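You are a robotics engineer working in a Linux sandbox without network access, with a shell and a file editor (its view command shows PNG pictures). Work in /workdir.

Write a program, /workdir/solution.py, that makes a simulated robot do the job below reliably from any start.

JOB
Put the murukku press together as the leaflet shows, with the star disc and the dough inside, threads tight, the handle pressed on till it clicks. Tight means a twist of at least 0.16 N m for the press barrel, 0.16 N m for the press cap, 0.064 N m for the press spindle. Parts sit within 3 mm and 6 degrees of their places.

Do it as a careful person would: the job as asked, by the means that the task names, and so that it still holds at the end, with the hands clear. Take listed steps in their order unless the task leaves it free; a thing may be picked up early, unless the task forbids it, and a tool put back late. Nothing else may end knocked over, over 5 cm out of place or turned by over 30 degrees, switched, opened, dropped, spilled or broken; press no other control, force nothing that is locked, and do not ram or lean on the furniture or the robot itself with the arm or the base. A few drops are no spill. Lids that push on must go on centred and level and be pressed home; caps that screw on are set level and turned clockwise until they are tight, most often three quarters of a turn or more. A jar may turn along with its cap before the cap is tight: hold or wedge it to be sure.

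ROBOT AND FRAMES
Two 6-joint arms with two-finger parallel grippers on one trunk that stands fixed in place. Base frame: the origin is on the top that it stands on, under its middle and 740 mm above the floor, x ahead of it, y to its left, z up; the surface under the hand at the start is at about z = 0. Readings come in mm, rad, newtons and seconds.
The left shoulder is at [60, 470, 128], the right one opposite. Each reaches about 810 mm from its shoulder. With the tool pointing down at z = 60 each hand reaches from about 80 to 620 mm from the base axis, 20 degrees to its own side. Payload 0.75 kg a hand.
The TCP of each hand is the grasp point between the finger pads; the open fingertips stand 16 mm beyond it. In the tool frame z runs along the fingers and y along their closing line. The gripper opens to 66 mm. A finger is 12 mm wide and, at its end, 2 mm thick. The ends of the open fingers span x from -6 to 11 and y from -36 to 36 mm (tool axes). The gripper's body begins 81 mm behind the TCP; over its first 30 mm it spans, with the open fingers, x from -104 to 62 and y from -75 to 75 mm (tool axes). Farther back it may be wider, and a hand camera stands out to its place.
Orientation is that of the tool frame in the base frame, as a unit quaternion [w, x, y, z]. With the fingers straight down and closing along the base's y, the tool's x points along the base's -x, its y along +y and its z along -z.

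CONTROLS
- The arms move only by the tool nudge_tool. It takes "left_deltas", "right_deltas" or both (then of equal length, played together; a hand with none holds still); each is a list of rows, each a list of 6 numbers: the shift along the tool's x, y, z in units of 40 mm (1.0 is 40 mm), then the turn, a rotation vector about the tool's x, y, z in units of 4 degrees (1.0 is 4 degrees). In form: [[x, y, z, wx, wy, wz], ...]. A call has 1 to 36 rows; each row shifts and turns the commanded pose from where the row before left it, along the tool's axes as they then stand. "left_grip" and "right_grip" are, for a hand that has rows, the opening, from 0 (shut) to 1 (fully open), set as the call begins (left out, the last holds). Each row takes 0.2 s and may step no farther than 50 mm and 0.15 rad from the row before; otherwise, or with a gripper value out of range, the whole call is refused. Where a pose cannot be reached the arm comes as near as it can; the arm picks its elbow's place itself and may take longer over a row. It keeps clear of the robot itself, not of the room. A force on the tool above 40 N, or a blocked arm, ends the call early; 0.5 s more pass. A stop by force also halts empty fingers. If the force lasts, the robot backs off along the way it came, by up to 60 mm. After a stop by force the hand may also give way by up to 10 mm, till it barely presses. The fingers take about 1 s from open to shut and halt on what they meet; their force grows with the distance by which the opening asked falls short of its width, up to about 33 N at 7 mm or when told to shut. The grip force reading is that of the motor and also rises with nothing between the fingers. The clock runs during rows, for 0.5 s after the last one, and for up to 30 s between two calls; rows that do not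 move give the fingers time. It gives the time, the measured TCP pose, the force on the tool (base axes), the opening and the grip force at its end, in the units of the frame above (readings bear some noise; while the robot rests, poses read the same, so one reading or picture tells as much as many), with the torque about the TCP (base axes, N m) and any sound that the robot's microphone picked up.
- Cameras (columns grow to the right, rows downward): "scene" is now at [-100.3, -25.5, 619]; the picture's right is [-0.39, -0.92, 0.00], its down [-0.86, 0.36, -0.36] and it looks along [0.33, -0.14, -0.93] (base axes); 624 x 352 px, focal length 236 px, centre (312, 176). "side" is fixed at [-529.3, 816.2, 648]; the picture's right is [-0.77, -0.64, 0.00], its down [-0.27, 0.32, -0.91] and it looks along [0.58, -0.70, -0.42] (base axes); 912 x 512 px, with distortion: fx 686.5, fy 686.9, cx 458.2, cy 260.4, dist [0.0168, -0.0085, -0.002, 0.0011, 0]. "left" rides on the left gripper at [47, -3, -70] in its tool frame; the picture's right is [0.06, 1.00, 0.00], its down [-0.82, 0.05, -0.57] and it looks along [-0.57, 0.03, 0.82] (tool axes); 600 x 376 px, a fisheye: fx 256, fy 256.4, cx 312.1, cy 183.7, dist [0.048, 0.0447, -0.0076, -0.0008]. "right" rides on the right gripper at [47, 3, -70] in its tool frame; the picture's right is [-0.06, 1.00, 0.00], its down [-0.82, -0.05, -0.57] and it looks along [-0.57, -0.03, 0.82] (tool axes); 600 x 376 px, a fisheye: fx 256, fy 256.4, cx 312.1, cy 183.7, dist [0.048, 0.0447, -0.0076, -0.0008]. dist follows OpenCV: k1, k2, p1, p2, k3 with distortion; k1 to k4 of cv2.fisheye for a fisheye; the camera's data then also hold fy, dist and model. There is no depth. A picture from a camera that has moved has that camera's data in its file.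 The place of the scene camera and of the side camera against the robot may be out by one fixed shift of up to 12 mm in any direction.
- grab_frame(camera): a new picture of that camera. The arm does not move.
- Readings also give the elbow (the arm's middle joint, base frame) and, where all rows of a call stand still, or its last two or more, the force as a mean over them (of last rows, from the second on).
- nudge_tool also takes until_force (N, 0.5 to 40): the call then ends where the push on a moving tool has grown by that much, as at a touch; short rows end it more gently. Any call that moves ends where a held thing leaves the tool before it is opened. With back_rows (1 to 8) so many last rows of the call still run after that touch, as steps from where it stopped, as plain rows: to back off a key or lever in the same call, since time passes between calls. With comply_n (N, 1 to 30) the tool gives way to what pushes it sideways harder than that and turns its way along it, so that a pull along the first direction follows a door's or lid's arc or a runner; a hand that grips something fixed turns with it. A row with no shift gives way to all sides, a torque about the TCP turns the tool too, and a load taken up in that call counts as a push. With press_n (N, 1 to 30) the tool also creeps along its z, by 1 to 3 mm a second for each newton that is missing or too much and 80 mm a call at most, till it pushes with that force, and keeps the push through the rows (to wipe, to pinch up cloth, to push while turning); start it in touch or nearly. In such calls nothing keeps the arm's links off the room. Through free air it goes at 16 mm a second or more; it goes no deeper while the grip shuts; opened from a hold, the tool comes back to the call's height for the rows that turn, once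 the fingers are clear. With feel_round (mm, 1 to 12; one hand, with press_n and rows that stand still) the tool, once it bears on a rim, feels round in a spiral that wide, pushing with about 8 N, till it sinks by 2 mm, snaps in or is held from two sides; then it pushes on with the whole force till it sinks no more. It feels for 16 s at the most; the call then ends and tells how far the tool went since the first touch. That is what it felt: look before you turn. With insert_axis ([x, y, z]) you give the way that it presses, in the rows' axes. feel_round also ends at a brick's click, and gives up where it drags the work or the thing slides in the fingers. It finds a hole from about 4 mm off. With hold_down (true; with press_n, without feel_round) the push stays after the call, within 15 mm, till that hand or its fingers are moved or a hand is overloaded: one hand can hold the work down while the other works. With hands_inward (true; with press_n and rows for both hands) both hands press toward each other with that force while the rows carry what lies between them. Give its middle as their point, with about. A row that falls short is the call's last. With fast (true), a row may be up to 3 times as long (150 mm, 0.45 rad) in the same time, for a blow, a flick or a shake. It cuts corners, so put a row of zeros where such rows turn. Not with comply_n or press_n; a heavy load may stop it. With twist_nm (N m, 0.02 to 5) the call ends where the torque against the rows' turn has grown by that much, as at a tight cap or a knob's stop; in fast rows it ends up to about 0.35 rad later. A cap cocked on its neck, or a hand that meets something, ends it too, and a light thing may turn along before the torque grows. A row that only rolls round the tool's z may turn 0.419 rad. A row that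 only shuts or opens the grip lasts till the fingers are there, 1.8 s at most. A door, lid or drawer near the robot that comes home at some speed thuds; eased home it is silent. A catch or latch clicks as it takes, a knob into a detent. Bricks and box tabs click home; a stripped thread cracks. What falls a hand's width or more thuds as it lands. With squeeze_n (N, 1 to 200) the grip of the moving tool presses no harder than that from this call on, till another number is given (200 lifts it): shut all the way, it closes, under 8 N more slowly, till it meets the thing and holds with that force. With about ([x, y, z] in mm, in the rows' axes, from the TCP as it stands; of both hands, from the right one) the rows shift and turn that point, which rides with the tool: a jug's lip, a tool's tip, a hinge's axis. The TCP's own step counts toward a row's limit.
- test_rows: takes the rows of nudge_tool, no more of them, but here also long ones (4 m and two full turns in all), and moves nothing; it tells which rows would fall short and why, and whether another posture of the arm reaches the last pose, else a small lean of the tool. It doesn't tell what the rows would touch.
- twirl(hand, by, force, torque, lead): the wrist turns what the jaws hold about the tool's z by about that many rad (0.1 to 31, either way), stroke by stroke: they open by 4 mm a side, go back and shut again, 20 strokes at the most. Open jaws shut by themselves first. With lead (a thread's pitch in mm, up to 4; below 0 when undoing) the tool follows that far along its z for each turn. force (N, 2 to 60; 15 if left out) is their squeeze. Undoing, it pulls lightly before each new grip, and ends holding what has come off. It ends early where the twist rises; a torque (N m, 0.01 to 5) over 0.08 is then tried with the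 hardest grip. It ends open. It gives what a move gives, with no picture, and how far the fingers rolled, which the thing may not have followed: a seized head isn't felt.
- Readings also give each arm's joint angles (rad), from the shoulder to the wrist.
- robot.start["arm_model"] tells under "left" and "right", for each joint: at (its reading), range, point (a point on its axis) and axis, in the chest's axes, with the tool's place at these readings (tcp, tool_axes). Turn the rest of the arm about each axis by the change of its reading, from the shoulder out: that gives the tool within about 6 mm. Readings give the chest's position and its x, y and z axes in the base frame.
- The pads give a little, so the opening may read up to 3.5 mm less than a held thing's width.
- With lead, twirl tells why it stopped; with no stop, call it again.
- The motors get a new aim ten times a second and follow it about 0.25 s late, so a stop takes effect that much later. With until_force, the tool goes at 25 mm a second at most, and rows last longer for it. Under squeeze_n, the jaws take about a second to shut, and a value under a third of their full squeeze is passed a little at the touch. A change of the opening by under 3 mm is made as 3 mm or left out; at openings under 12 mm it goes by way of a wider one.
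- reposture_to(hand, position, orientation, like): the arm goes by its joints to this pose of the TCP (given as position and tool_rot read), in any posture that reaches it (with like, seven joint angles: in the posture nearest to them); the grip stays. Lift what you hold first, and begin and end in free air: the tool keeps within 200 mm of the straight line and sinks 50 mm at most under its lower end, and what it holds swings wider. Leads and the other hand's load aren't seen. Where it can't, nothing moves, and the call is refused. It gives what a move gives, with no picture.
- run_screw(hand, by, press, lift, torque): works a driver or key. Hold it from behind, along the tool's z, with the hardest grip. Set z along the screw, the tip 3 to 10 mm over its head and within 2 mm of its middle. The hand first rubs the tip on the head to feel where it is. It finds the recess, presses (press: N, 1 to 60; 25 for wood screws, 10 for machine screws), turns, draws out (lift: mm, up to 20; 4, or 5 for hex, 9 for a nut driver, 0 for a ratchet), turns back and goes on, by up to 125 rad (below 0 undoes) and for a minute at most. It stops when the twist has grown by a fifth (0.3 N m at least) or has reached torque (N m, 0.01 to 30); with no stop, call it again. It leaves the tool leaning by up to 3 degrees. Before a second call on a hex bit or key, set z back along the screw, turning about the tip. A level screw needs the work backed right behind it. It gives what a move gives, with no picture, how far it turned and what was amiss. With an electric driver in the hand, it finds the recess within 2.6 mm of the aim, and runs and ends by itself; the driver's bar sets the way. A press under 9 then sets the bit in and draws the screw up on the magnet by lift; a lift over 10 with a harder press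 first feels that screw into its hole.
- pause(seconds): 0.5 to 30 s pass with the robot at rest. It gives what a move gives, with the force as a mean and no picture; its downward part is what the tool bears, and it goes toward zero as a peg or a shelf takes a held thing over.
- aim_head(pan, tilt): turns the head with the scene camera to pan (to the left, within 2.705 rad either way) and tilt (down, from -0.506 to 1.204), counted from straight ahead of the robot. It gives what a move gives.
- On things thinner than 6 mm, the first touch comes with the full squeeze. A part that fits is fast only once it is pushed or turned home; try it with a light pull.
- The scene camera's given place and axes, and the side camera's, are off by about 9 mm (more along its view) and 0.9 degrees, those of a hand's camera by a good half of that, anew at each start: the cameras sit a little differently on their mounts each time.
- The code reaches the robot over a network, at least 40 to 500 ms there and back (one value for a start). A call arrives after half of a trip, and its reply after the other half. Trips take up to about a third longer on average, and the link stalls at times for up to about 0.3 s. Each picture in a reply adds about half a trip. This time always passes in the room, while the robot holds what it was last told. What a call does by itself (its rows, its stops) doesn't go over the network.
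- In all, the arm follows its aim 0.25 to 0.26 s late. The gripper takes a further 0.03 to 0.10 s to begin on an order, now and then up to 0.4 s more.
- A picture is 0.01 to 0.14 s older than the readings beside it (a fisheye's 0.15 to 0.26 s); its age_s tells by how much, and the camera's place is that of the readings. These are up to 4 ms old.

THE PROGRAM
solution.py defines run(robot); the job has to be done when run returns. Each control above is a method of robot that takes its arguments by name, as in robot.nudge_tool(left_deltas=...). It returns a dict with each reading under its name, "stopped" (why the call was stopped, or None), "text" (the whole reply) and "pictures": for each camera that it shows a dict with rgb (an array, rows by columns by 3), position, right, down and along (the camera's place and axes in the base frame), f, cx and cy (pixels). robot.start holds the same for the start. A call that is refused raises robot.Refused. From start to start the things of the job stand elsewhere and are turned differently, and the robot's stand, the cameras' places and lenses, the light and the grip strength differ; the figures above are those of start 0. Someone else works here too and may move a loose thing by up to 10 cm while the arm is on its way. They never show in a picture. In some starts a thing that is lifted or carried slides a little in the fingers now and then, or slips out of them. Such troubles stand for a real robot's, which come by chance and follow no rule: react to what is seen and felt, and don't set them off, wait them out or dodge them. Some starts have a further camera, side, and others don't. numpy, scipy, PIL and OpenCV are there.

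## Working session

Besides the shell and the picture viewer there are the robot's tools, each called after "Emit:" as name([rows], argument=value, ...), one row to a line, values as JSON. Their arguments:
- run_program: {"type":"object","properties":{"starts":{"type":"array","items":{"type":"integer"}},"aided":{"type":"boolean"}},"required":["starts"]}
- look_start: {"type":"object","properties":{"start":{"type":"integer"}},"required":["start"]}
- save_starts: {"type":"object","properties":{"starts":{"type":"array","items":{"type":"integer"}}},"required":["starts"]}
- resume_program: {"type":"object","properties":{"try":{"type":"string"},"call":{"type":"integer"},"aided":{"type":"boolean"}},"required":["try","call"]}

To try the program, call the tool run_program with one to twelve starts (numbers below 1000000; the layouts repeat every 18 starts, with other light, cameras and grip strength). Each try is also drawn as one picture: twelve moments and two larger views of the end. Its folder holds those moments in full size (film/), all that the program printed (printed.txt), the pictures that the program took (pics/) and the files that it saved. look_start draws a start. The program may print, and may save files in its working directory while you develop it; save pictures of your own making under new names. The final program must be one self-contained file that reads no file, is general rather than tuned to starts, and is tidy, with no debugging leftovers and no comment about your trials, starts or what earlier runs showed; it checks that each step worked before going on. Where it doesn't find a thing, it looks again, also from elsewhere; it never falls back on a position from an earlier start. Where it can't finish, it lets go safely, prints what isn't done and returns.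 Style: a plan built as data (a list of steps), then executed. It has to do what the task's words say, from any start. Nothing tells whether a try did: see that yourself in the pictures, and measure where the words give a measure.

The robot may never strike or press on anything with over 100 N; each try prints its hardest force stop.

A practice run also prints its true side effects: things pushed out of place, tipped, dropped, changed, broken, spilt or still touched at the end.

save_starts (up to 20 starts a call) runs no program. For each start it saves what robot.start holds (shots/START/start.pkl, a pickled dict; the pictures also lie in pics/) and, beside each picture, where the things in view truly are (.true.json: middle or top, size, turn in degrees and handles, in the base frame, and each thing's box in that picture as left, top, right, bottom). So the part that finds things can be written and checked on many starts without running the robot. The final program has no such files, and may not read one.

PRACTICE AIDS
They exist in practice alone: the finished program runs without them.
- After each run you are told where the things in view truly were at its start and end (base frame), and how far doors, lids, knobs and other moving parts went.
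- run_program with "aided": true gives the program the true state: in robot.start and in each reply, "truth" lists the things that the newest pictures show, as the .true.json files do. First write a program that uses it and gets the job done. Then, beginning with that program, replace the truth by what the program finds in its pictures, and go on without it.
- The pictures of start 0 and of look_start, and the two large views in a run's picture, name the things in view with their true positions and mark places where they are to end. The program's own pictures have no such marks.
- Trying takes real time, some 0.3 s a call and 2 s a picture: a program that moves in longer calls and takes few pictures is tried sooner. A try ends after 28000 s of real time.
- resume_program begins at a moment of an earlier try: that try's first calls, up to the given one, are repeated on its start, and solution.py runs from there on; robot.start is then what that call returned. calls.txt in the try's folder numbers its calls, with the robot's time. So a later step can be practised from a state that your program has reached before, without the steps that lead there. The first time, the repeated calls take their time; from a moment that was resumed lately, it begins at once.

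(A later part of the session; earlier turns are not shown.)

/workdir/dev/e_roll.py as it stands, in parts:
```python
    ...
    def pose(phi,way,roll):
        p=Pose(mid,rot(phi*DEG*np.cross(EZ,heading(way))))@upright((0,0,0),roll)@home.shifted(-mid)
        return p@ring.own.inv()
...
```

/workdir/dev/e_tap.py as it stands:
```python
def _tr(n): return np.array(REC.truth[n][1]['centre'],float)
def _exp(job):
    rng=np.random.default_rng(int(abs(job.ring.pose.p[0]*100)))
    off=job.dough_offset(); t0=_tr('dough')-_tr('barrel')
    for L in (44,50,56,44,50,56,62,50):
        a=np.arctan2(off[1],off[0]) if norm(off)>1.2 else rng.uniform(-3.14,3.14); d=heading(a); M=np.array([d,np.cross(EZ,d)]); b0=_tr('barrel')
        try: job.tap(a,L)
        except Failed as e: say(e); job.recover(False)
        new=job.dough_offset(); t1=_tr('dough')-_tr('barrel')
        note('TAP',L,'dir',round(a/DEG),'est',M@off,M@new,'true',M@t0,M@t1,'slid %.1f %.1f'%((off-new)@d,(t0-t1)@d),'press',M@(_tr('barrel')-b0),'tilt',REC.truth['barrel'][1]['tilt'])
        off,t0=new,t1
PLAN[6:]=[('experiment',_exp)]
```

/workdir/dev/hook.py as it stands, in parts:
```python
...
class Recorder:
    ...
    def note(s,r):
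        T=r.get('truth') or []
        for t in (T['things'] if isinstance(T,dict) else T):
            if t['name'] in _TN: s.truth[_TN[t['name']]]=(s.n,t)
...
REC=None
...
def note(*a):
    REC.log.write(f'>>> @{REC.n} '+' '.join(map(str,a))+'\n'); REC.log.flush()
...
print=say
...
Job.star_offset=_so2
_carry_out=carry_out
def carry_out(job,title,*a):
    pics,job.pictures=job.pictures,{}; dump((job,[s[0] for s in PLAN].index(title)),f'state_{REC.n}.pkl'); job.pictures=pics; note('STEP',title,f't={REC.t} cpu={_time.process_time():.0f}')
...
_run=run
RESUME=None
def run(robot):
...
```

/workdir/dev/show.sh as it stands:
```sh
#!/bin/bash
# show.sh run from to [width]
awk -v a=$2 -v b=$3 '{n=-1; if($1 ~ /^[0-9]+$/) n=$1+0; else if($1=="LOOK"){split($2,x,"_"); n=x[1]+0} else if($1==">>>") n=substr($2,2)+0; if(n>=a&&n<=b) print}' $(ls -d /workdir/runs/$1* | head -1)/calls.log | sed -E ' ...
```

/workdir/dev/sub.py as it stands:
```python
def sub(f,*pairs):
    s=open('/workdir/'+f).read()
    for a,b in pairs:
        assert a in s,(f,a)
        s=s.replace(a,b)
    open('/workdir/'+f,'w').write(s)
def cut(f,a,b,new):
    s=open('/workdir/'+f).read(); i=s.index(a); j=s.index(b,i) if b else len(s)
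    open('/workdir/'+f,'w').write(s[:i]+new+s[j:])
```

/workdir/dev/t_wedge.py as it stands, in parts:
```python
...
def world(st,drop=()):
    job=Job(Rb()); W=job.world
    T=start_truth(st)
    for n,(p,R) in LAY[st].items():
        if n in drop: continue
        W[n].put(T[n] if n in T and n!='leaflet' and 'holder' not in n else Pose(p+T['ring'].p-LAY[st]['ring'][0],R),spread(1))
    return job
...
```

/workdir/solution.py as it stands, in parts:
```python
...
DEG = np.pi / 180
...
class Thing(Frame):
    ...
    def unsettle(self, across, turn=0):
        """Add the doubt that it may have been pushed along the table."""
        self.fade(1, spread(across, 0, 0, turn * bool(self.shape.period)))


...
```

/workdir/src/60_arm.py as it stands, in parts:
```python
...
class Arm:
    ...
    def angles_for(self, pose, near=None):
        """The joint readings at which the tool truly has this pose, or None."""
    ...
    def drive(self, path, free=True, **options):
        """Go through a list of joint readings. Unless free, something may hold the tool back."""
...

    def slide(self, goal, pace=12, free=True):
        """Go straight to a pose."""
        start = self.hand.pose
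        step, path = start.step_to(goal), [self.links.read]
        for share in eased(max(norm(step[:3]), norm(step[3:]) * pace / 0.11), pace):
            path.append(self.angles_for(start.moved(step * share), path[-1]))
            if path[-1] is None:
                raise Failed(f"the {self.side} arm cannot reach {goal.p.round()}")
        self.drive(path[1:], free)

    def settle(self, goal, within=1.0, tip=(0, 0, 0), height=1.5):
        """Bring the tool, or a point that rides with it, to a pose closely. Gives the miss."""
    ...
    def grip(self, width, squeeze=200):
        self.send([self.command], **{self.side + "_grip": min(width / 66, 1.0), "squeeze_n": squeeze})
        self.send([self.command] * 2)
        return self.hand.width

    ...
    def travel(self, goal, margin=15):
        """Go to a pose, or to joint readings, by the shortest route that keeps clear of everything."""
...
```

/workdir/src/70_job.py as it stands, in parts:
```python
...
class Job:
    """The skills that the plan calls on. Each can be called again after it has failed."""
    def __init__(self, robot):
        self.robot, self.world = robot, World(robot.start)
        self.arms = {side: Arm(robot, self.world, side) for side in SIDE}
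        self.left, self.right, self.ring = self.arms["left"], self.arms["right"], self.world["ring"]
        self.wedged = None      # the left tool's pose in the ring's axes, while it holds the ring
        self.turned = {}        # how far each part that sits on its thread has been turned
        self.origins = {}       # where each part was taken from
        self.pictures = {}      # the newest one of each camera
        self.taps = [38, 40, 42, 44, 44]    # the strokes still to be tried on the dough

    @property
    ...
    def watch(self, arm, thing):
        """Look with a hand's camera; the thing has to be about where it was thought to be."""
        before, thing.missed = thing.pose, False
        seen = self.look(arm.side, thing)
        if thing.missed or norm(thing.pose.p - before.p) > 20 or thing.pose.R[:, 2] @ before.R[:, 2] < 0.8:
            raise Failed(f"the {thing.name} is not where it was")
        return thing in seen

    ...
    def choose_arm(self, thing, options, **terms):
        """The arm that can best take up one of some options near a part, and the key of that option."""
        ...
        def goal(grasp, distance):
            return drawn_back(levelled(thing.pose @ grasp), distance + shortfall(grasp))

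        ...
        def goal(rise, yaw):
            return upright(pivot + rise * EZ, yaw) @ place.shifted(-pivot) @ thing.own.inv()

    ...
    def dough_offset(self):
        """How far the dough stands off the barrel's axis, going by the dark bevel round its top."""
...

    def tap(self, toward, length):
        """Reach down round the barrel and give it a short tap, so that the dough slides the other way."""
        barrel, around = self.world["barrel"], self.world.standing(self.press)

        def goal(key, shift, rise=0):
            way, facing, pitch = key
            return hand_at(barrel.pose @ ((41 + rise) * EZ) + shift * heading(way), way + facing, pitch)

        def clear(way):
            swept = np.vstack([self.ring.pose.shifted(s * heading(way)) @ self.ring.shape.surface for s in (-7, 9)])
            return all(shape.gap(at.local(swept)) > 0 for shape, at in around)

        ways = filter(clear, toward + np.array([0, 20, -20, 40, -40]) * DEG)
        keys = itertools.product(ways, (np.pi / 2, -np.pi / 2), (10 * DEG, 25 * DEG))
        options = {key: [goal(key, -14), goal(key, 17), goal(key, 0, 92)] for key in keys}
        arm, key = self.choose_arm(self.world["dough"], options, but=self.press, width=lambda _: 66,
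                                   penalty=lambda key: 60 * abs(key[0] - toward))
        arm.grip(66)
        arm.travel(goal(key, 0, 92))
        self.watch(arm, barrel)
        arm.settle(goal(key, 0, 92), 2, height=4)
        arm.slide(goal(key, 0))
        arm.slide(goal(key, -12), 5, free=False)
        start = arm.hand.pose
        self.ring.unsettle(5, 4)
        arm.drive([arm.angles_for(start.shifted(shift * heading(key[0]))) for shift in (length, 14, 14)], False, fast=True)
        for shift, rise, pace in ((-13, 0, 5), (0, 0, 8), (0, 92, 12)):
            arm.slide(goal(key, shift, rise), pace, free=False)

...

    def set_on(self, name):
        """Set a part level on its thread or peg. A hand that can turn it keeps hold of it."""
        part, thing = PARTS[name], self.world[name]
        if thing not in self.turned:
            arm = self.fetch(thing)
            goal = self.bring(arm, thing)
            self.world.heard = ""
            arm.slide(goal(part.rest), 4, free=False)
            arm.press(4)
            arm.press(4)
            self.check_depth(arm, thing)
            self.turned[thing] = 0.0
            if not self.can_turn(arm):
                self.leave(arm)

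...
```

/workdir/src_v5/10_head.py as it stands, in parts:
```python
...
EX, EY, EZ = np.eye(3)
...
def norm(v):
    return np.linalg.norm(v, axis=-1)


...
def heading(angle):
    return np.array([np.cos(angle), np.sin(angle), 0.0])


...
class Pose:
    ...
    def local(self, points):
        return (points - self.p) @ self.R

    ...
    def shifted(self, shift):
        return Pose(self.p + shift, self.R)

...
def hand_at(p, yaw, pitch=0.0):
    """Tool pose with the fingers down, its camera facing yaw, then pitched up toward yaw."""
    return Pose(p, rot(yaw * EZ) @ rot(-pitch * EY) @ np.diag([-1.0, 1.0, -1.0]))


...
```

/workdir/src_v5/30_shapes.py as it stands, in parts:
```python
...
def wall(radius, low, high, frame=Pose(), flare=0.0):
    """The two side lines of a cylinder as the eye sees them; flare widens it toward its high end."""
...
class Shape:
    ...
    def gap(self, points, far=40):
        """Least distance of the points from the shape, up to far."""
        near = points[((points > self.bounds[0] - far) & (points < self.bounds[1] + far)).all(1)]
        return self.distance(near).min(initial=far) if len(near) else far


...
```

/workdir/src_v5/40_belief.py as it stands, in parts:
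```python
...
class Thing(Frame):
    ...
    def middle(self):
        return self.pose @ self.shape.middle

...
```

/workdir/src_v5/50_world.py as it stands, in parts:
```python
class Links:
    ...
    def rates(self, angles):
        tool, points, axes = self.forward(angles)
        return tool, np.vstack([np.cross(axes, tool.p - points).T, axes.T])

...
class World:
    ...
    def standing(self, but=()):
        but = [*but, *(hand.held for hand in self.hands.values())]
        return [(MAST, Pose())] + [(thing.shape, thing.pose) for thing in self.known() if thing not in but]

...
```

```bash
cd /workdir && grep -h '>>> .*TAP' runs/037*/calls.log | cut -c1-200;  dev/show.sh 037_start21 220 226 200; dev/show.sh 037_start21 248 255 200
```

```text
>>> @229 TAP 44 dir 68 est [2.7 0. ] [ 2.5 -0.1] true [ 3.5 -0.7] [ 2.2 -0.2] slid 0.2 1.3 press [-1.1 -2.6] tilt 0
>>> @244 TAP 50 dir 66 est [ 2.5 -0. ] [2.1 0.1] true [ 2.2 -0.1] [ 2.2 -0.1] slid 0.3 0.0 press [-1.4 -1.7] tilt 0
>>> @258 TAP 56 dir 69 est [2.1 0. ] [ 2.9 -0.5] true [ 2.2 -0.2] [ 2.6 -1.2] slid -0.7 -0.4 press [-0.6 -1.3] tilt 0
>>> @272 TAP 44 dir 59 est [ 2.9 -0. ] [ 1.4 -0.3] true [ 2.7 -0.7] [ 0.5 -0.9] slid 1.5 2.2 press [-0.3 -1.4] tilt 0
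>>> @287 TAP 50 dir 45 est [1.4 0. ] [-1.8 -0.4] true [ 0.7 -0.7] [-1.4 -0. ] slid 3.2 2.1 press [ 0.  -4.2] tilt 0
>>> @302 TAP 56 dir -124 est [1.8 0. ] [-1.4 -0.6] true [ 1.4 -0.3] [-0.8 -0.6] slid 3.2 2.2 press [-2.2 -0.3] tilt 0
>>> @316 TAP 62 dir 81 est [ 1.5 -0. ] [2.9 1. ] true [1.  0.2] [3.  0.5] slid -1.4 -2.0 press [-2.  -0.3] tilt 0
>>> @330 TAP 50 dir 99 est [3. 0.] [1.  0.1] true [ 3.  -0.5] [0. 0.] slid 2.0 3.0 press [-4.1 -0.3] tilt 0
220 {left: 17} t=508.7 p=[130.1,-27.0,52.7] f=[0.0,-0.7,1.4] w=65.9 g=0.1 
221 {left: 5} t=510.6 p=[126.7,-33.5,48.9] f=[0.3,6.3,0.5] w=66.0 g=0.0 
222 {left: 3, fast: True} t=511.9 p=[131.5,-18.1,48.4] f=[0.5,4.1,0.6] w=65.9 g=0.0 
223 {left: 8} t=514.4 p=[128.9,-34.9,49.0] f=[0.8,5.5,0.8] w=66.0 g=0.9 
224 {left: 3} t=515.8 p=[130.3,-25.0,47.2] f=[0.2,-4.4,-1.0] w=65.9 g=0.1 
225 {left: 14} t=519.4 p=[130.7,-23.0,138.5] f=[-0.7,-1.5,-1.1] w=65.9 g=0.1 
226 {left: 7} t=521.7 p=[153.2,-31.3,158.2] f=[0.1,1.3,-0.5] w=65.9 g=0.0 
  L248_left d=0.4/0.1 barr:0.79[4.2,1.8,-0.3] cap:0.92[5.1,0.8,-0.2] ring:0.81[4.1,1.8,0.3] pist:1.00[4.3,0.7,-0.8]
249 {left: 16} t=575.3 p=[132.6,-29.4,51.5] f=[0.8,-0.5,-0.1] w=65.9 g=0.0 
250 {left: 5} t=577.1 p=[129.7,-38.4,49.3] f=[-0.1,5.5,-0.3] w=66.0 g=0.1 
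251 {left: 3, fast: True} t=578.5 p=[135.1,-23.2,51.7] f=[0.7,5.8,1.1] w=66.0 g=0.2 
252 {left: 8} t=581.0 p=[131.4,-38.2,49.4] f=[0.8,5.1,0.0] w=66.0 g=0.0 
253 {left: 3} t=582.4 p=[131.8,-28.9,47.7] f=[-0.4,-4.8,-1.0] w=65.9 g=0.0 
254 {left: 14} t=586.0 p=[132.2,-27.1,139.0] f=[-0.2,-0.3,-1.5] w=65.9 g=0.0 
255 {left: 7} t=588.2 p=[154.3,-34.5,158.6] f=[-0.8,1.5,-1.7] w=65.9 g=0.0 
```

```bash
cd /workdir && cat > /tmp/e.py <<'EOF'
import sys; sys.path.insert(0,'dev')
from sub import *
sub('src/70_job.py',('for shift in (length, 14, 14)]','for shift in (length, length/2, length/2)]'),('for s in (-7, 9)','for s in (-5, 8, 18)'),('goal(key, 17)','goal(key, 24)'),('((-13, 0, 5)','((-12, 0, 5)'),
('        self.ring.unsettle(5, 4)\n','        self.ring.unsettle(5, 4); self.lastkey=(arm.side,np.round(np.array(key)/DEG))\n'))
sub('dev/e_tap.py',('(44,50,56,44,50,56,62,50)','(44,50,56)*4'),("'tilt',REC","job.lastkey,'tilt',REC"))
EOF
python3 /tmp/e.py && ./build.py dev/hook.py dev/e_tap.py && sed -i "s#^RESUME=None#RESUME='/workdir/runs/036_start21/state_211.pkl'#" solution.py
```

```text
(no output)
```

Emit:
resume_program(try="036_start21", call=211, aided=true)

```text
start 21: the program ran to its end; ended at 895 s after 173 calls; force stops 0; side effects: none; picture: runs/038_start21/film.png
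truly, at the start (base frame, mm): press foot ring middle [128.0, -50.0, 12.0], turned -119.0 degrees; star disc middle [-23.0, 195.0, 28.0], turned -93.0 degrees; roll of dough middle [250.0, 226.0, 40.0], turned -81.0 degrees; press piston middle [14.0, -170.0, 16.0], turned -53.0 degrees; press barrel middle [246.0, 67.0, 53.0], turned -115.0 degrees; press cap middle [65.0, -296.0, 13.0], turned -79.0 degrees; press spindle middle [203.0, -189.0, 63.0], turned -65.0 degrees; press handle middle [251.0, -293.0, 28.0], turned -65.0 degrees; murukku press leaflet middle [461.0, -68.0, 133.0], turned -97.0 degrees; steel saucer middle [250.0, 226.0, 6.0], turned -81.0 degrees; spindle holder middle [234.0, -257.0, 19.0], turned -65.0 degrees; ribbon disc middle [-28.0, 112.0, 28.0], turned -93.0 degrees; disc holder middle [-23.0, 195.0, 13.0], turned -93.0 degrees; fine-hole disc middle [-18.0, 278.0, 28.0], turned -93.0 degrees
truly, at the end (base frame, mm): press foot ring middle [129.0, -41.0, 12.0], turned -136.0 degrees; star disc middle [128.0, -41.0, 6.0], turned -80.0 degrees; roll of dough middle [129.0, -43.0, 42.0], turned -150.0 degrees; press piston middle [14.0, -170.0, 16.0], turned -53.0 degrees; press barrel middle [129.0, -41.0, 60.0], turned -149.0 degrees; press cap middle [65.0, -296.0, 13.0], turned -79.0 degrees; press spindle middle [203.0, -189.0, 63.0], turned -65.0 degrees; press handle middle [251.0, -293.0, 28.0], turned -65.0 degrees; ribbon disc middle [-28.0, 112.0, 28.0], turned -93.0 degrees; spindle holder middle [234.0, -257.0, 19.0], turned -65.0 degrees; disc holder middle [-23.0, 195.0, 13.0], turned -93.0 degrees; steel saucer middle [250.0, 226.0, 6.0], turned -81.0 degrees; fine-hole disc middle [-18.0, 278.0, 28.0], turned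 -93.0 degrees; murukku press leaflet middle [461.0, -68.0, 133.0], turned -97.0 degrees
```

```bash
cd /workdir && grep -h '>>> .*TAP' runs/038*/calls.log | cut -c1-200
```

```text
>>> @229 TAP 44 dir 68 est [2.7 0. ] [ 3.1 -0.4] true [ 3.5 -0.7] [ 2.6 -1.1] slid -0.4 0.9 press [ 0.7 -1.9] ('left', array([ 68., -90.,  10.])) tilt 0
>>> @243 TAP 50 dir 61 est [ 3.1 -0. ] [ 1.3 -0.7] true [ 2.7 -0.8] [2.2 0.1] slid 1.9 0.5 press [ 0.6 -3.1] ('left', array([61., 90., 10.])) tilt 0
>>> @257 TAP 56 dir 31 est [ 1.5 -0. ] [-1.   0.3] true [1.9 1.2] [-0.5 -0.9] slid 2.4 2.4 press [ 2.9 -2.9] ('left', array([ 31., -90.,  10.])) tilt 0
>>> @271 TAP 44 dir -135 est [ 0.9 -0.5] [-0.2  0.2] true [0.7 0.7] [0. 0.] slid 1.1 0.7 press [ 0.  -1.4] ('left', array([-135.,   90.,   10.])) tilt 0
>>> @285 TAP 50 dir 120 est [-0.1 -0.2] [-1.7  0.1] true [0. 0.] [-2.2  0.1] slid 1.6 2.2 press [0.1 2.2] ('left', array([120.,  90.,  10.])) tilt 0
>>> @299 TAP 56 dir -63 est [ 1.7 -0. ] [-2.9 -0.8] true [ 2.2 -0. ] [-2.2  0. ] slid 4.6 4.5 press [-1.3 -0.4] ('left', array([-63., -90.,  10.])) tilt 0
>>> @313 TAP 44 dir 132 est [3. 0.] [1.4 0.4] true [ 2.2 -0.6] [ 1.5 -1.3] slid 1.6 0.7 press [-2.3  3.4] ('left', array([132.,  90.,  10.])) tilt 0
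>>> @328 TAP 50 dir 149 est [1.5 0. ] [-0.9  0. ] true [ 1.  -1.7] [-1.7 -1. ] slid 2.4 2.7 press [-0.2  2.2] ('left', array([149.,  90.,  25.])) tilt 0
>>> @342 TAP 56 dir -20 est [ 0.9 -0.2] [-0.3  0.9] true [1.9 0.7] [-1.3  0.6] slid 1.2 3.2 press [4.1 0.4] ('left', array([-20., -90.,  10.])) tilt 0
>>> @356 TAP 44 dir 180 est [ 0. -1.] [-0.7 -1.3] true [ 1. -1.] [-1. -1.] slid 0.7 2.0 press [ 3. -1.] ('left', array([200.,  90.,  10.])) tilt 0
>>> @370 TAP 50 dir 59 est [ 1.5 -0. ] [-0.4 -0.3] true [ 1.4 -0.3] [0. 0.] slid 1.9 1.4 press [-0.2 -3.6] ('left', array([ 59., -90.,  10.])) tilt 0
>>> @384 TAP 56 dir 133 est [-0.4  0.3] [-1.8  0.6] true [0. 0.] [-1.5  1.4] slid 1.4 1.5 press [-0.8  2.1] ('left', array([133.,  90.,  25.])) tilt 0
```

```bash
cd /workdir && cat > /tmp/e.py <<'EOF'
import sys; sys.path.insert(0,'dev')
from sub import *
cut('src/70_job.py','    def tap(self, toward, length):','    def set_on(self, name):','''    def tap(self, offset):
        """Reach down round the barrel and tap it toward the dough, which lags behind. Then push it back."""
        barrel, around = self.world["barrel"], self.world.standing(self.press)
        toward, length = np.arctan2(offset[1], offset[0]), 45 + 3 * norm(offset)

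        def goal(key, shift, rise=0):
            way, facing, pitch = key
            return hand_at(barrel.pose @ ((41 + rise) * EZ) + shift * heading(way), way + facing, pitch)

        def clear(way):
            swept = np.vstack([self.ring.pose.shifted(s * heading(way)) @ self.ring.shape.surface for s in (-5, 8, 18)])
            return all(shape.gap(at.local(swept)) > 0 for shape, at in around)

        ways = filter(clear, toward + np.array([0, 20, -20, 40, -40]) * DEG)
        keys = itertools.product(ways, (np.pi / 2, -np.pi / 2), (10 * DEG, 25 * DEG))
        options = {key: [goal(key, -12), goal(key, 24), goal(key, 0, 92)] for key in keys}
        arm, key = self.choose_arm(self.world["dough"], options, but=self.press, width=lambda _: 66,
                                   penalty=lambda key: 60 * abs(key[0] - toward))
        arm.grip(66)
        arm.travel(goal(key, 0, 92))
        self.watch(arm, barrel)
        arm.settle(goal(key, 0, 92), 2, height=4)
        arm.slide(goal(key, 0))
        self.ring.unsettle(5, 4)
        arm.slide(goal(key, -12), 5, free=False)
        strokes = [arm.hand.pose.shifted(share * length * heading(key[0])) for share in (1, 0.5, 0.5)]
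        arm.drive([arm.angles_for(pose) for pose in strokes], free=False, fast=True)
        for shift, rise, pace in ((-12, 0, 5), (0, 0, 8), (0, 92, 12)):
            arm.slide(goal(key, shift, rise), pace, free=False)

    def centre_dough(self):
        """The dough has some play in the barrel, and may have landed against its wall."""
        while self.taps_left:
            self.taps_left -= 1
            offset = self.dough_offset()
            if norm(offset) < 2:
                return
            self.tap(offset)
        print("The dough may stand off the barrel's middle.")

''')
sub('src/70_job.py',("        self.taps = [38, 40, 42, 44, 44]    # the strokes still to be tried on the dough\n","        self.taps_left = 7      # to bring the dough to the barrel's middle\n"),
("[goal(key, -12), goal(key, 24), goal(key, 0, 92)] for key in keys}","[goal(key, -12), goal(key, 24), goal(key, 0, 92)] for key in keys}"))
sub('dev/hook.py',("_carry_out=carry_out\n","""_do=Job.dough_offset
def _do2(self):
    r=_do(self); T=REC.truth; note('DOUGH',r[:2],'%.1f'%norm(r),'true',(np.array(T['dough'][1]['centre'])-T['barrel'][1]['centre'])[:2] if T else ''); return r
Job.dough_offset=_do2
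_carry_out=carry_out
"""))
EOF
python3 /tmp/e.py; cat src/10_head.py src/20_picture.py
```

```text
"""Assemble the murukku press: ring, star disc, barrel, dough, piston, cap, spindle, handle.

The joint readings are some degrees off, so one filter estimates the arms' errors, the cameras'
mounts and the poses of all things from the outlines that the pictures show. The job itself is
the list PLAN at the end of this file. Units are mm, rad and N; z points up.
"""
import contextlib
import functools
import itertools
import types
import typing

import cv2
import numpy as np
from scipy.linalg import block_diag
from scipy.optimize import linprog
from scipy.spatial.transform import Rotation

DEG = np.pi / 180
EX, EY, EZ = np.eye(3)
SIDE = {"left": 1, "right": -1}


class Failed(Exception):
    """A step did not work out."""


# ---------------------------------------------------------------------------------------------
# Geometry
# ---------------------------------------------------------------------------------------------

def rot(vector):
    return cv2.Rodrigues(np.array(vector, float).reshape(3, 1))[0]


def rotvec(matrix):
    return Rotation.from_matrix(matrix).as_rotvec()


def norm(v):
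    return np.linalg.norm(v, axis=-1)


def unit(v):
    return v / (norm(v)[..., None] + 1e-12)


def wrap(angle, period=2 * np.pi):
    return (angle + period / 2) % period - period / 2


def heading(angle):
    return np.array([np.cos(angle), np.sin(angle), 0.0])


def ramp(x, zero, one):
    return np.clip((x - zero) / (one - zero), 0, 1)


def twists(point, axes=np.eye(3)):
    """Twists (velocity at the origin, turn) of shifts along axes and turns about them at point."""
    return np.block([[axes, np.cross(point, axes.T).T], [np.zeros((3, 3)), axes]])


class Pose:
    def __init__(self, p=(0, 0, 0), R=np.eye(3)):
        self.p, self.R = np.array(p, float), R

    def __matmul__(self, other):
        if isinstance(other, Pose):
            return Pose(self.p + self.R @ other.p, self.R @ other.R)
        return np.asarray(other) @ self.R.T + self.p

    def local(self, points):
        return (points - self.p) @ self.R

    def inv(self):
        return Pose(-self.p @ self.R, self.R.T)

    def shifted(self, shift):
        return Pose(self.p + shift, self.R)

    def raised(self, dz):
        return self.shifted(dz * EZ)

    def moved(self, step):
        return Pose(self.p + step[:3], rot(step[3:]) @ self.R)

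    def step_to(self, other):
        return np.r_[other.p - self.p, rotvec(other.R @ self.R.T)]

    @property
    def yaw(self):
        return np.arctan2(-self.R[0, 1], self.R[1, 1])

    @property
    def tilt(self):
        return np.arccos(np.clip(self.R[2, 2], -1, 1))


def lattice(xs, ys, zs):
    return np.stack(np.meshgrid(xs, ys, zs, indexing="ij"), -1).reshape(-1, 3).astype(float)


def circle(radius, z, count=20):
    angle = (np.arange(count) + 0.3) * 2 * np.pi / count
    return np.c_[radius * np.cos(angle), radius * np.sin(angle), np.full(count, z)]


def spaced(low, high, pitch):
    return np.linspace(low, high, int(np.ceil((high - low) / pitch)) + 1)


def upright(p, yaw=0.0):
    return Pose(p, rot(yaw * EZ))


def hand_at(p, yaw, pitch=0.0):
    """Tool pose with the fingers down, its camera facing yaw, then pitched up toward yaw."""
    return Pose(p, rot(yaw * EZ) @ rot(-pitch * EY) @ np.diag([-1.0, 1.0, -1.0]))


def drawn_back(tool, distance):
    return tool @ Pose((0, 0, -distance))


def levelled(pose):
    """The tool pose nearest to this one that has both fingertips at one height."""
    fingers = pose.R[:, 2]
    return hand_at(pose.p, pose.yaw, np.arctan2(fingers @ heading(pose.yaw), -fingers[2]))


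class Tube:
    """Solid of revolution about the z axis of frame."""

    def __init__(self, inner, outer, low, high, frame=Pose()):
        self.inner, self.outer, self.low, self.high, self.frame = inner, outer, low, high, frame
        self.top = frame.p[2] + high

    def cuts(self, a, b, skin=0.3):
        """Which of the segments a-b pass through the solid."""
        a = self.frame.local(a)
        d = self.frame.local(b) - a
        dz = np.where(abs(d[:, 2]) < 1e-9, 1e-9, d[:, 2])
        ends = (self.low + skin - a[:, 2]) / dz, (self.high - skin - a[:, 2]) / dz
        t0, t1 = np.maximum(np.minimum(*ends), 0), np.minimum(np.maximum(*ends), 1)
        near = np.clip(-(a[:, :2] * d[:, :2]).sum(1) / ((d[:, :2] ** 2).sum(1) + 1e-9), t0, t1)
        r0, r1, least = (norm(a[:, :2] + d[:, :2] * t[:, None]) for t in (t0, t1, near))
        in_wall = np.maximum(r0, r1) > self.inner + skin if self.inner else True
        return (t1 > t0) & (least < self.outer - skin) & in_wall

    def distance(self, points):
        p = self.frame.local(points)
        out = np.c_[norm(p[:, :2]) - self.outer, np.maximum(self.low - p[:, 2], p[:, 2] - self.high)]
        return norm(np.maximum(out, 0)) + np.minimum(out.max(1), 0)

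    def surface(self):
        count = max(6, int(self.outer / 2))
        return self.frame @ np.vstack([circle(self.outer, z, count) for z in spaced(self.low, self.high, 16)])


class Box:
    def __init__(self, low, high, frame=Pose()):
        self.low, self.high, self.frame = np.array(low, float), np.array(high, float), frame
        self.top = frame.p[2] + high[2]

    def cuts(self, a, b, skin=0.3):
        a = self.frame.local(a)
        d = self.frame.local(b) - a
        d = np.where(abs(d) < 1e-9, 1e-9, d)
        ends = (self.low + skin - a) / d, (self.high - skin - a) / d
        return np.minimum(np.maximum(*ends).min(1), 1) > np.maximum(np.minimum(*ends).max(1), 0)

    def distance(self, points):
        p = self.frame.local(points)
        out = np.maximum(self.low - p, p - self.high)
        return norm(np.maximum(out, 0)) + np.minimum(out.max(1), 0)

    def surface(self):
        points = lattice(*[spaced(low, high, 18) for low, high in zip(self.low, self.high)])
        return self.frame @ points[((points == self.low) | (points == self.high)).any(1)]
# ---------------------------------------------------------------------------------------------
# Pictures
# ---------------------------------------------------------------------------------------------

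def band(x, a, b, c, d):
    return ramp(x, a, b) * ramp(x, d, c)


# How well a pixel fits a material, from log(R/G), log(B/G) and log(G), each less the table's.
MATERIALS = {
    "table": lambda a, b, g: band(a, -0.2, -0.1, 0.1, 0.2) * ramp(b, -0.22, -0.1) * ramp(g, -1.0, -0.6),
    "brass": lambda a, b, g: band(a, 0.05, 0.15, 0.68, 0.82) * ramp(b, -0.5, -0.72),
    "yellow": lambda a, b, g: band(a, 0.05, 0.15, 0.65, 0.78) * ramp(b, -0.65, -0.85),
    "red": lambda a, b, g: ramp(a, 0.6, 0.85) * ramp(b, -0.62, -0.45),
    "orange": lambda a, b, g: band(a, 0.5, 0.65, 1.0, 1.15) * ramp(b, -0.4, -0.55),
    "brown": lambda a, b, g: band(a, 0.5, 0.62, 1.05, 1.25) * ramp(g, 0.1, -0.15) * ramp(b, -0.9, -0.7),
    "wood": lambda a, b, g: band(a, 0.25, 0.35, 0.58, 0.7) * band(b, -0.9, -0.75, -0.4, -0.28),
    "dough": lambda a, b, g: band(a, 0.1, 0.2, 0.43, 0.53) * band(b, -0.8, -0.66, -0.42, -0.3),
    "grey": lambda a, b, g: (band(a, 0.06, 0.15, 0.32, 0.42) * band(b, -0.48, -0.36, -0.12, -0.04)
                             * ramp(g, -0.6, -0.25)),
    "steel": lambda a, b, g: band(a, 0.07, 0.13, 0.32, 0.4) * band(b, -0.42, -0.34, -0.11, -0.05) * ramp(g, -1.2, -0.8),
    "white": lambda a, b, g: band(a, 0.06, 0.15, 0.34, 0.42) * ramp(b, -0.45, -0.36) * ramp(g, 0.2, 0.4),
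    "dark": lambda a, b, g: ramp(g, -0.3, -0.8) * ramp(a, 0.5, 0.35),
    "lit": lambda a, b, g: ramp(g, -0.75, -0.35),
    "bright": lambda a, b, g: ramp(g, -0.1, 0.3),
    "cool": lambda a, b, g: ramp(b, -0.5, -0.35) * ramp(a, 0.5, 0.38),
}


class Picture:
    """One camera frame: its lens, its colours and its edges. Points are in the camera's axes."""

    def __init__(self, camera, data, table_colour=None):
        self.camera, self.rgb = camera, data["rgb"]
        self.height, self.width = self.rgb.shape[:2]
        self.lens = np.array(data["dist"]) if data.get("model") == "fisheye" else None
        self.focal = np.array([data["f"], data.get("fy", data["f"])])
        self.centre = np.array([data["cx"], data["cy"]])
        axes = np.stack([data["right"], data["down"], data["along"]], 1)
        self.given = Pose(data["position"], Rotation.from_matrix(axes).as_matrix())
        image = self.rgb.astype(np.float32)
        r, g, b = np.moveaxis(cv2.GaussianBlur(image, (0, 0), 0.7), 2, 0)
        self.tones = np.dstack([(r + g + b) / 3, r - b, g - (r + b) / 2])
        colour = np.dstack([np.log((r + 4) / (g + 4)), np.log((b + 4) / (g + 4)), np.log(g + 4)])
        downward = self.given.R[2, 2] < -0.55 or table_colour is None
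        self.table_colour = self._table_colour(colour, table_colour) if downward else table_colour
        self.colour = colour - self.table_colour
        self.maps = {}
        self.usable = np.zeros((self.height, self.width), np.uint8)
        self.usable[3:-3, 3:-3] = 1
        if self.lens is not None:
            rows, columns = np.indices(self.usable.shape)
            self.usable[np.hypot(columns - self.centre[0], rows - self.centre[1]) > 285] = 0

    @staticmethod
    def _table_colour(colour, earlier):
        """The table top is the bluest large surface; it serves as the white balance."""
        pixels = colour[::3, ::3].reshape(-1, 3)
        pixels = pixels[pixels[:, 2] > 3.8]
        blueness = pixels[:, 1] - pixels[:, 0]
        level = np.percentile(blueness, 95) if len(pixels) else 0
        if level < 0.12:
            return np.float32([-0.19, 0.15, 4.6]) if earlier is None else earlier
        return np.median(pixels[abs(blueness - level + 0.03) < 0.08], axis=0)

    def material(self, name):
        """How well each pixel fits one of the materials in "a|b", or none of those in "~a|b"."""
        if name.startswith("~"):
            return 1 - self.material(name[1:])
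        if name not in self.maps:
            channels = np.moveaxis(self.colour, 2, 0)
            fits = [MATERIALS[m](*channels) for m in name.split("|")]
            self.maps[name] = np.max(fits, axis=0).astype(np.float32)
        return self.maps[name]

    def over_table(self, pixels):
        top = cv2.morphologyEx((self.material("table") > 0.7).astype(np.uint8), cv2.MORPH_OPEN, np.ones((7, 7)))
        if top.any():
            cv2.fillConvexPoly(top, cv2.convexHull(cv2.findNonZero(top)), 1)
        return self.sample(top & self.usable, pixels, cv2.INTER_NEAREST) > 0

    def grain(self, blur):
        """The direction of the edges, as cosine and sine of twice the normal's angle."""
        if blur not in self.maps:
            dy, dx = np.gradient(self.tones, axis=(0, 1))
            grain = np.dstack([(dx * dx - dy * dy).sum(2), (2 * dx * dy).sum(2)])
            grain = cv2.GaussianBlur(grain / (norm(grain)[..., None] + 25), (0, 0), blur)
            self.maps[blur] = grain * max(1, blur / 2)
        return self.maps[blur]

    def _bend(self, angle):
        k, square = self.lens, angle * angle
        return angle * (1 + square * (k[0] + square * (k[1] + square * (k[2] + square * k[3]))))

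    def project(self, X):
        if self.lens is None:
            scale = 1 / np.maximum(X[..., 2], 1e-3)
        else:
            off = np.hypot(X[..., 0], X[..., 1]) + 1e-9
            angle = np.arctan2(off, X[..., 2])
            scale = (self._bend(np.minimum(angle, 1.4)) + np.maximum(angle - 1.4, 0)) / off
        return self.centre + self.focal * X[..., :2] * scale[..., None]

    def ray(self, pixels):
        x = (np.asarray(pixels, float) - self.centre) / self.focal
        if self.lens is None:
            return unit(np.concatenate([x, np.ones_like(x[..., :1])], -1))
        angles = np.linspace(0, 1.4, 400)
        angle = np.interp(norm(x), self._bend(angles), angles)[..., None]
        return np.concatenate([unit(x) * np.sin(angle), np.cos(angle)], -1)

    @staticmethod
    def sample(image, pixels, how=cv2.INTER_LINEAR):
        count = pixels.size // 2
        sheet = np.zeros((count // 256 + 1, 256, 2), np.float32)
        sheet.reshape(-1, 2)[:count] = np.clip(pixels, -9, 9999).reshape(-1, 2)
        values = cv2.remap(image, sheet, None, how).reshape(-1, *image.shape[2:])
        return values[:count].reshape(pixels.shape[:-1] + image.shape[2:])

    def shows(self, pixels):
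        return self.sample(self.usable, pixels, cv2.INTER_NEAREST) > 0

    def blank(self, outline):
        """Leave out what lies within a closed outline."""
        mask = np.zeros_like(self.usable)
        cv2.fillPoly(mask, [np.round(np.clip(self.project(outline), -3000, 3000)).astype(np.int32)], 1)
        self.usable[cv2.dilate(mask, np.ones((7, 7), np.uint8)) > 0] = 0

    def groove(self, view, radius, z):
        """How clearly a line runs round a cylinder, whose pose is view, at about a height."""
        x, y, _ = view.inv().p
        angles, heights = np.meshgrid(np.arctan2(y, x) + np.linspace(-0.9, 0.9, 25), spaced(z - 5, z + 5, 0.5))
        pixels = self.project(view @ np.dstack([radius * np.cos(angles), radius * np.sin(angles), heights]))
        light = self.sample(self.colour, pixels)[..., 2]
        return (abs(light[6:] + light[:-6] - 2 * light[3:-3]) * self.shows(pixels).all(0)).mean(1).max()

    def across(self, X, T):
        """Pixels of the points X, and the tangents T and outward normals as they show there."""
        at = self.project(X)
        along = unit(self.project(X + 0.05 * T) - at)
        return at, along, np.stack([-along[..., 1], along[..., 0]], -1)

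    def edges(self, X, T, reach):
        """Seek an edge across each outline point; give its plane through the lens and a weight."""
        at, along, out = self.across(X, T)
        steps = np.arange(-reach - 1, reach + 1.01, 0.5)
        grid = (at[:, None, None] + out[:, None, None] * steps[:, None, None]
                + along[:, None, None] * np.array([[-1.0], [0.0], [1.0]]))
        tones = self.sample(self.tones, grid).mean(2)
        slope, steps = norm(tones[:, 2:] - tones[:, :-2]), steps[1:-1]
        middle = slope[:, 1:-1]
        peaks = (middle >= slope[:, 2:]) & (middle > slope[:, :-2])
        merit = peaks * np.sqrt(middle) * np.exp(-(steps[1:-1] / reach) ** 2)
        i, k = np.arange(len(X)), merit.argmax(1) + 1
        before, top, after = slope[i, k - 1], slope[i, k], slope[i, k + 1]
        offset = steps[k] + np.clip(0.25 * (before - after) / np.minimum(before - 2 * top + after, -1e-6),
                                    -0.5, 0.5)
        edge = at + out * offset[:, None]
        ray = self.ray(edge)
        planes = unit(np.cross(ray, self.ray(edge + 0.5 * along)))
        return planes, ramp(top, 2, 9) * (merit.max(1) > 0)
```

```bash
cd /workdir && cat > /tmp/e.py <<'EOF'
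import sys; sys.path.insert(0,'dev')
from sub import *
sub('src/70_job.py',('''        strokes = [arm.hand.pose.shifted(share * length * heading(key[0])) for share in (1, 0.5, 0.5)]
        arm.drive([arm.angles_for(pose) for pose in strokes], free=False, fast=True)
''','''        arm.flick(length * heading(key[0]))
'''))
sub('src/60_arm.py',('''    def slide(self, goal, pace=12, free=True):''','''    def flick(self, shift):
        """Dart toward a shift, and come to rest half way."""
        turn = np.linalg.solve(self.links.rates(self.links.read)[1], np.r_[shift, 0, 0, 0])
        self.drive([self.links.read + share * turn for share in (1, 0.5, 0.5)], free=False, fast=True)

    def slide(self, goal, pace=12, free=True):'''))
EOF
python3 /tmp/e.py; ./build.py dev/hook.py; cat src/40_belief.py
```

```text
# ---------------------------------------------------------------------------------------------
# Estimation
# ---------------------------------------------------------------------------------------------

def spread(across, height=None, tilt=0.0, yaw=None):
    """Standard deviations of a pose, from mm and degrees."""
    height, yaw = across if height is None else height, tilt if yaw is None else yaw
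    return np.array([across, across, height, tilt * DEG, tilt * DEG, yaw * DEG])


class Belief:
    """Mean and covariance of all that is estimated. It also serves as the frame of the table."""

    pose = Pose()

    def __init__(self):
        self.x, self.P = np.zeros(0), np.zeros((0, 0))

    def add(self, sigma):
        self.x = np.r_[self.x, np.zeros(len(sigma))]
        self.P = block_diag(self.P, np.diag(np.square(sigma)))
        return slice(len(self.x) - len(sigma), len(self.x))

    def jacobian(self):
        return np.zeros((6, len(self.x)))

    def update(self, evidence, prior=None):
        """Kalman step from a prior; each item is (Jacobian, information, gradient) at the present mean."""
        x, P = prior or (self.x, self.P)
        information, pull = np.zeros_like(P), np.zeros_like(x)
        for J, N, gradient in evidence:
            information += J.T @ N @ J
            pull += J.T @ (N @ J @ (self.x - x) - gradient)
        P = np.linalg.solve(np.eye(len(x)) + P @ information, P)
        self.x, self.P = x + P @ pull, (P + P.T) / 2


class Frame:
    """An estimated pose: a small correction of a base pose, in the axes of a parent frame."""

    def __init__(self, belief, base=None, sigma=np.zeros(6), parent=None):
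        self.belief, self.block = belief, belief.add(sigma)
        self.base, self.parent = base, parent or belief

    @property
    def own(self):
        return self.base.moved(self.belief.x[self.block])

    @property
    def pose(self):
        return self.parent.pose @ self.own

    def jacobian(self):
        J, parent = self.parent.jacobian(), self.parent.pose
        J[:, self.block] += twists(parent @ self.own.p, parent.R)
        return J

    def relative(self, other):
        """Jacobian of this frame's motion against another, in this frame's axes."""
        pose = self.pose
        return np.linalg.solve(twists(pose.p, pose.R), self.jacobian() - other.jacobian())

    def fade(self, keep, sigma):
        belief = self.belief
        belief.x[self.block] *= keep
        belief.P[self.block] *= keep
        belief.P[:, self.block] *= keep
        belief.P[self.block, self.block] += np.diag(np.square(sigma))

    def put(self, base, sigma, parent=None):
        self.base, self.parent = base, parent or self.belief
        self.fade(0, sigma)

    def loosen(self, sigma, about=(0, 0, 0)):
        """Add doubt in this frame's axes; the turns are about its point given by about."""
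        self.doubt(twists(np.array(about, float)) * sigma)

    def doubt(self, steps):
        """Add independent doubts, one for each column of steps in this frame's axes."""
        G = np.kron(np.eye(2), self.own.R) @ steps
        self.belief.P[self.block, self.block] += G @ G.T

    def attach(self, parent):
        """Hang this frame on another one without changing what is known of it."""
        belief, pose = self.belief, self.pose
        F = np.eye(len(belief.x))
        F[self.block] = np.linalg.solve(twists(pose.p, parent.pose.R), self.jacobian() - parent.jacobian())
        belief.P = F @ belief.P @ F.T
        belief.x[self.block] = 0
        self.base, self.parent = parent.pose.inv() @ pose, parent

    def observe(self, other, pose, steps):
        """Take in that this frame has the given pose in the other, but for doubts given as for doubt."""
        error = (other.pose @ pose).step_to(self.pose).reshape(2, 3) @ self.pose.R
        N = np.linalg.inv(steps @ steps.T)
        self.belief.update([(self.relative(other), N, N @ error.ravel())])


class Thing(Frame):
    def __init__(self, belief, name, shape):
        super().__init__(belief)
        self.name, self.shape = name, shape
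        self.as_found = True    # what lies round it still looks as its shape tells
        self.enclosed = False   # shut away in the press
        self.missed = False     # the last picture of its place did not show it
        self.fallen = False     # it may lie anyhow

    @property
    def top(self):
        return self.pose @ (self.shape.height * EZ)

    @property
    def middle(self):
        return self.pose @ self.shape.middle

    def unsettle(self, across, turn=0):
        """Add the doubt that it may have been pushed along the table."""
        self.fade(1, spread(across, 0, 0, turn * bool(self.shape.period)))


class Sight:
    """What one picture should show of one thing. Points are in the thing's axes."""

    def __init__(self, thing, picture, camera, blockers, shape=None, pose=None):
        self.thing, self.picture, self.camera = thing, picture, camera
        shape, pose = shape or thing.shape, pose or thing.pose
        self.view = camera.pose.inv() @ pose
        eye = self.view.inv().p
        self.pixel = norm(eye - shape.middle) / picture.focal[0]
        outlines = [outline(eye, 3 * self.pixel) for outline in shape.outlines] + [(np.zeros((0, 3)),) * 2]
        X, T = (np.vstack(part) for part in zip(*outlines))
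        patches = shape.patches if thing.as_found else shape.own
        points = np.vstack([X] + [p for _, p in patches])
        seen = picture.shows(picture.project(self.view @ points))
        if seen.any():
            seen &= ~shape.cuts(points, eye[None])
            # What lies round a toppled thing tells nothing where another thing shows behind it.
            around = np.concatenate([np.zeros(len(X), bool)] + [np.full(len(p), m.startswith("~")) for m, p in patches])
            for other, at in blockers:
                if other is not shape:
                    into = at.inv() @ pose
                    ends, start = into @ points, (into @ eye)[None]
                    seen &= ~other.cuts(ends, start, 5 if thing.fallen else 0.3)
                    if around.any():
                        seen &= ~(around & other.cuts(ends + 60 * unit(ends - start), start))
        seen_X, *seen_patches = np.split(seen, np.cumsum([len(X)] + [len(p) for _, p in patches])[:-1])
        self.patches = [(m, p[s]) for (m, p), s in zip(patches, seen_patches) if s.sum() >= 3]
        self.coverage = np.concatenate(seen_patches[:max(len(shape.own), 1)]).mean()
        outward = unit(np.cross(X - eye, T)) * self.pixel
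        free = [~shape.cuts(2 * (X + d * outward) - eye, eye[None], 0) for d in (0.8, 3, -3)]
        seen_X &= free[0] | ~(free[1] | free[2])
        self.X, self.T = X[seen_X], T[seen_X]
        self.fitting = 0.0

    @property
    def telling(self):
        return self.coverage > 0.25 and len(self.X) >= 10 and bool(self.patches)

    def _pixels(self, points, steps):
        turns = self.view.R @ Rotation.from_rotvec(steps[:, 3:]).as_matrix()
        return self.picture.project(points @ turns.transpose(0, 2, 1) + (self.view @ steps[:, :3])[:, None])

    def colour_match(self, steps):
        """From 0 to 1, for each of some steps away from the expected pose."""
        picture = self.picture
        shares = [picture.sample(picture.material(material), self._pixels(points, steps)).mean(1)
                  for material, points in self.patches] or [np.zeros(len(steps))]
        return np.exp(np.log(0.05 + 0.95 * np.array(shares)).mean(0))

    def edge_match(self, steps, blur=1):
        if len(self.X) < 8:
            return np.zeros(len(steps))
        some = slice(None, None, 1 + len(self.X) // 70)
        x, y = self.picture.across(self.view @ self.X[some], self.T[some] @ self.view.R.T)[2].T
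        grain = self.picture.sample(self.picture.grain(blur), self._pixels(self.X[some], steps))
        return np.clip(grain[..., 0] * (x * x - y * y) + grain[..., 1] * 2 * x * y, -0.2, 1).mean(1)

    def search(self, covariance):
        """The step within a covariance that matches best, by ever closer sampling, and its match."""
        random = np.random.default_rng(0)
        values, axes = np.linalg.eigh(covariance)
        root = (axes * np.sqrt(np.maximum(values, 0))).T
        probes = self.patches[0][1]
        width = norm(norm(self._pixels(probes, root) - self._pixels(probes, 0 * root)).mean(1))
        best, scale = np.zeros((1, 6)), 1.4
        while True:
            count = 900 if scale > 1 else 300
            draws = best[random.integers(len(best), size=count)] + scale * random.normal(size=(count, 6))
            draws = np.vstack([best, draws])
            blur = 1 if scale * width < 5 else 2 if scale * width < 12 else 4
            merit = (self.colour_match(draws @ root) + self.edge_match(draws @ root, blur)
                     - 0.006 * (draws ** 2).sum(1))
            best = draws[np.argsort(-merit)[:12]]
            if scale * width < 1.2:
                step = best[:1] @ root
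                return step[0], (self.colour_match(step) + self.edge_match(step))[0]
            scale *= 0.55

    def _evidence(self, X, planes, weights, soft=np.inf):
        view = self.camera.pose.inv() @ self.thing.pose
        points, normals = view @ X, planes @ view.R
        gain = self.picture.focal[0] / norm(points)
        miss = (planes * points).sum(1) * gain
        weights = weights / (1 + (miss / soft) ** 2) ** 2
        A = np.c_[normals * gain[:, None], np.cross(X, normals) * gain[:, None], np.ones(len(X))]
        N, gradient = A.T @ (A * weights[:, None]), A.T @ (miss * weights)
        # Flaws of the shape and the edges' bias limit what a single picture can tell.
        limit = np.eye(7) + N * np.r_[spread(0.15 * self.pixel + 0.05, tilt=0.3), 0.3] ** 2
        N, gradient = np.linalg.solve(limit, N), np.linalg.solve(limit, gradient)
        return (self.thing.relative(self.camera), N[:6, :6], gradient[:6]), miss

    def rough_evidence(self, step):
        """That the thing shows, within a few pixels, as it would after this step."""
        X = np.vstack([self.X, self.patches[0][1]])
        X = X[np.linspace(0, len(X) - 1, 12).astype(int)]
        rays = self.view @ (Pose().moved(step) @ X)
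        planes = np.vstack([unit(np.cross(rays, axis)) for axis in (EX, EY)])
        return self._evidence(np.vstack([X, X]), planes, np.full(len(planes), 1 / 9))[0]

    def edge_evidence(self, reach):
        self.view = self.camera.pose.inv() @ self.thing.pose
        planes, weights = self.picture.edges(self.view @ self.X, self.T @ self.view.R.T, reach)
        evidence, miss = self._evidence(self.X, planes, weights, soft=0.7 * reach)
        self.fitting = np.mean((abs(miss) < 1) * weights)
        return evidence
```

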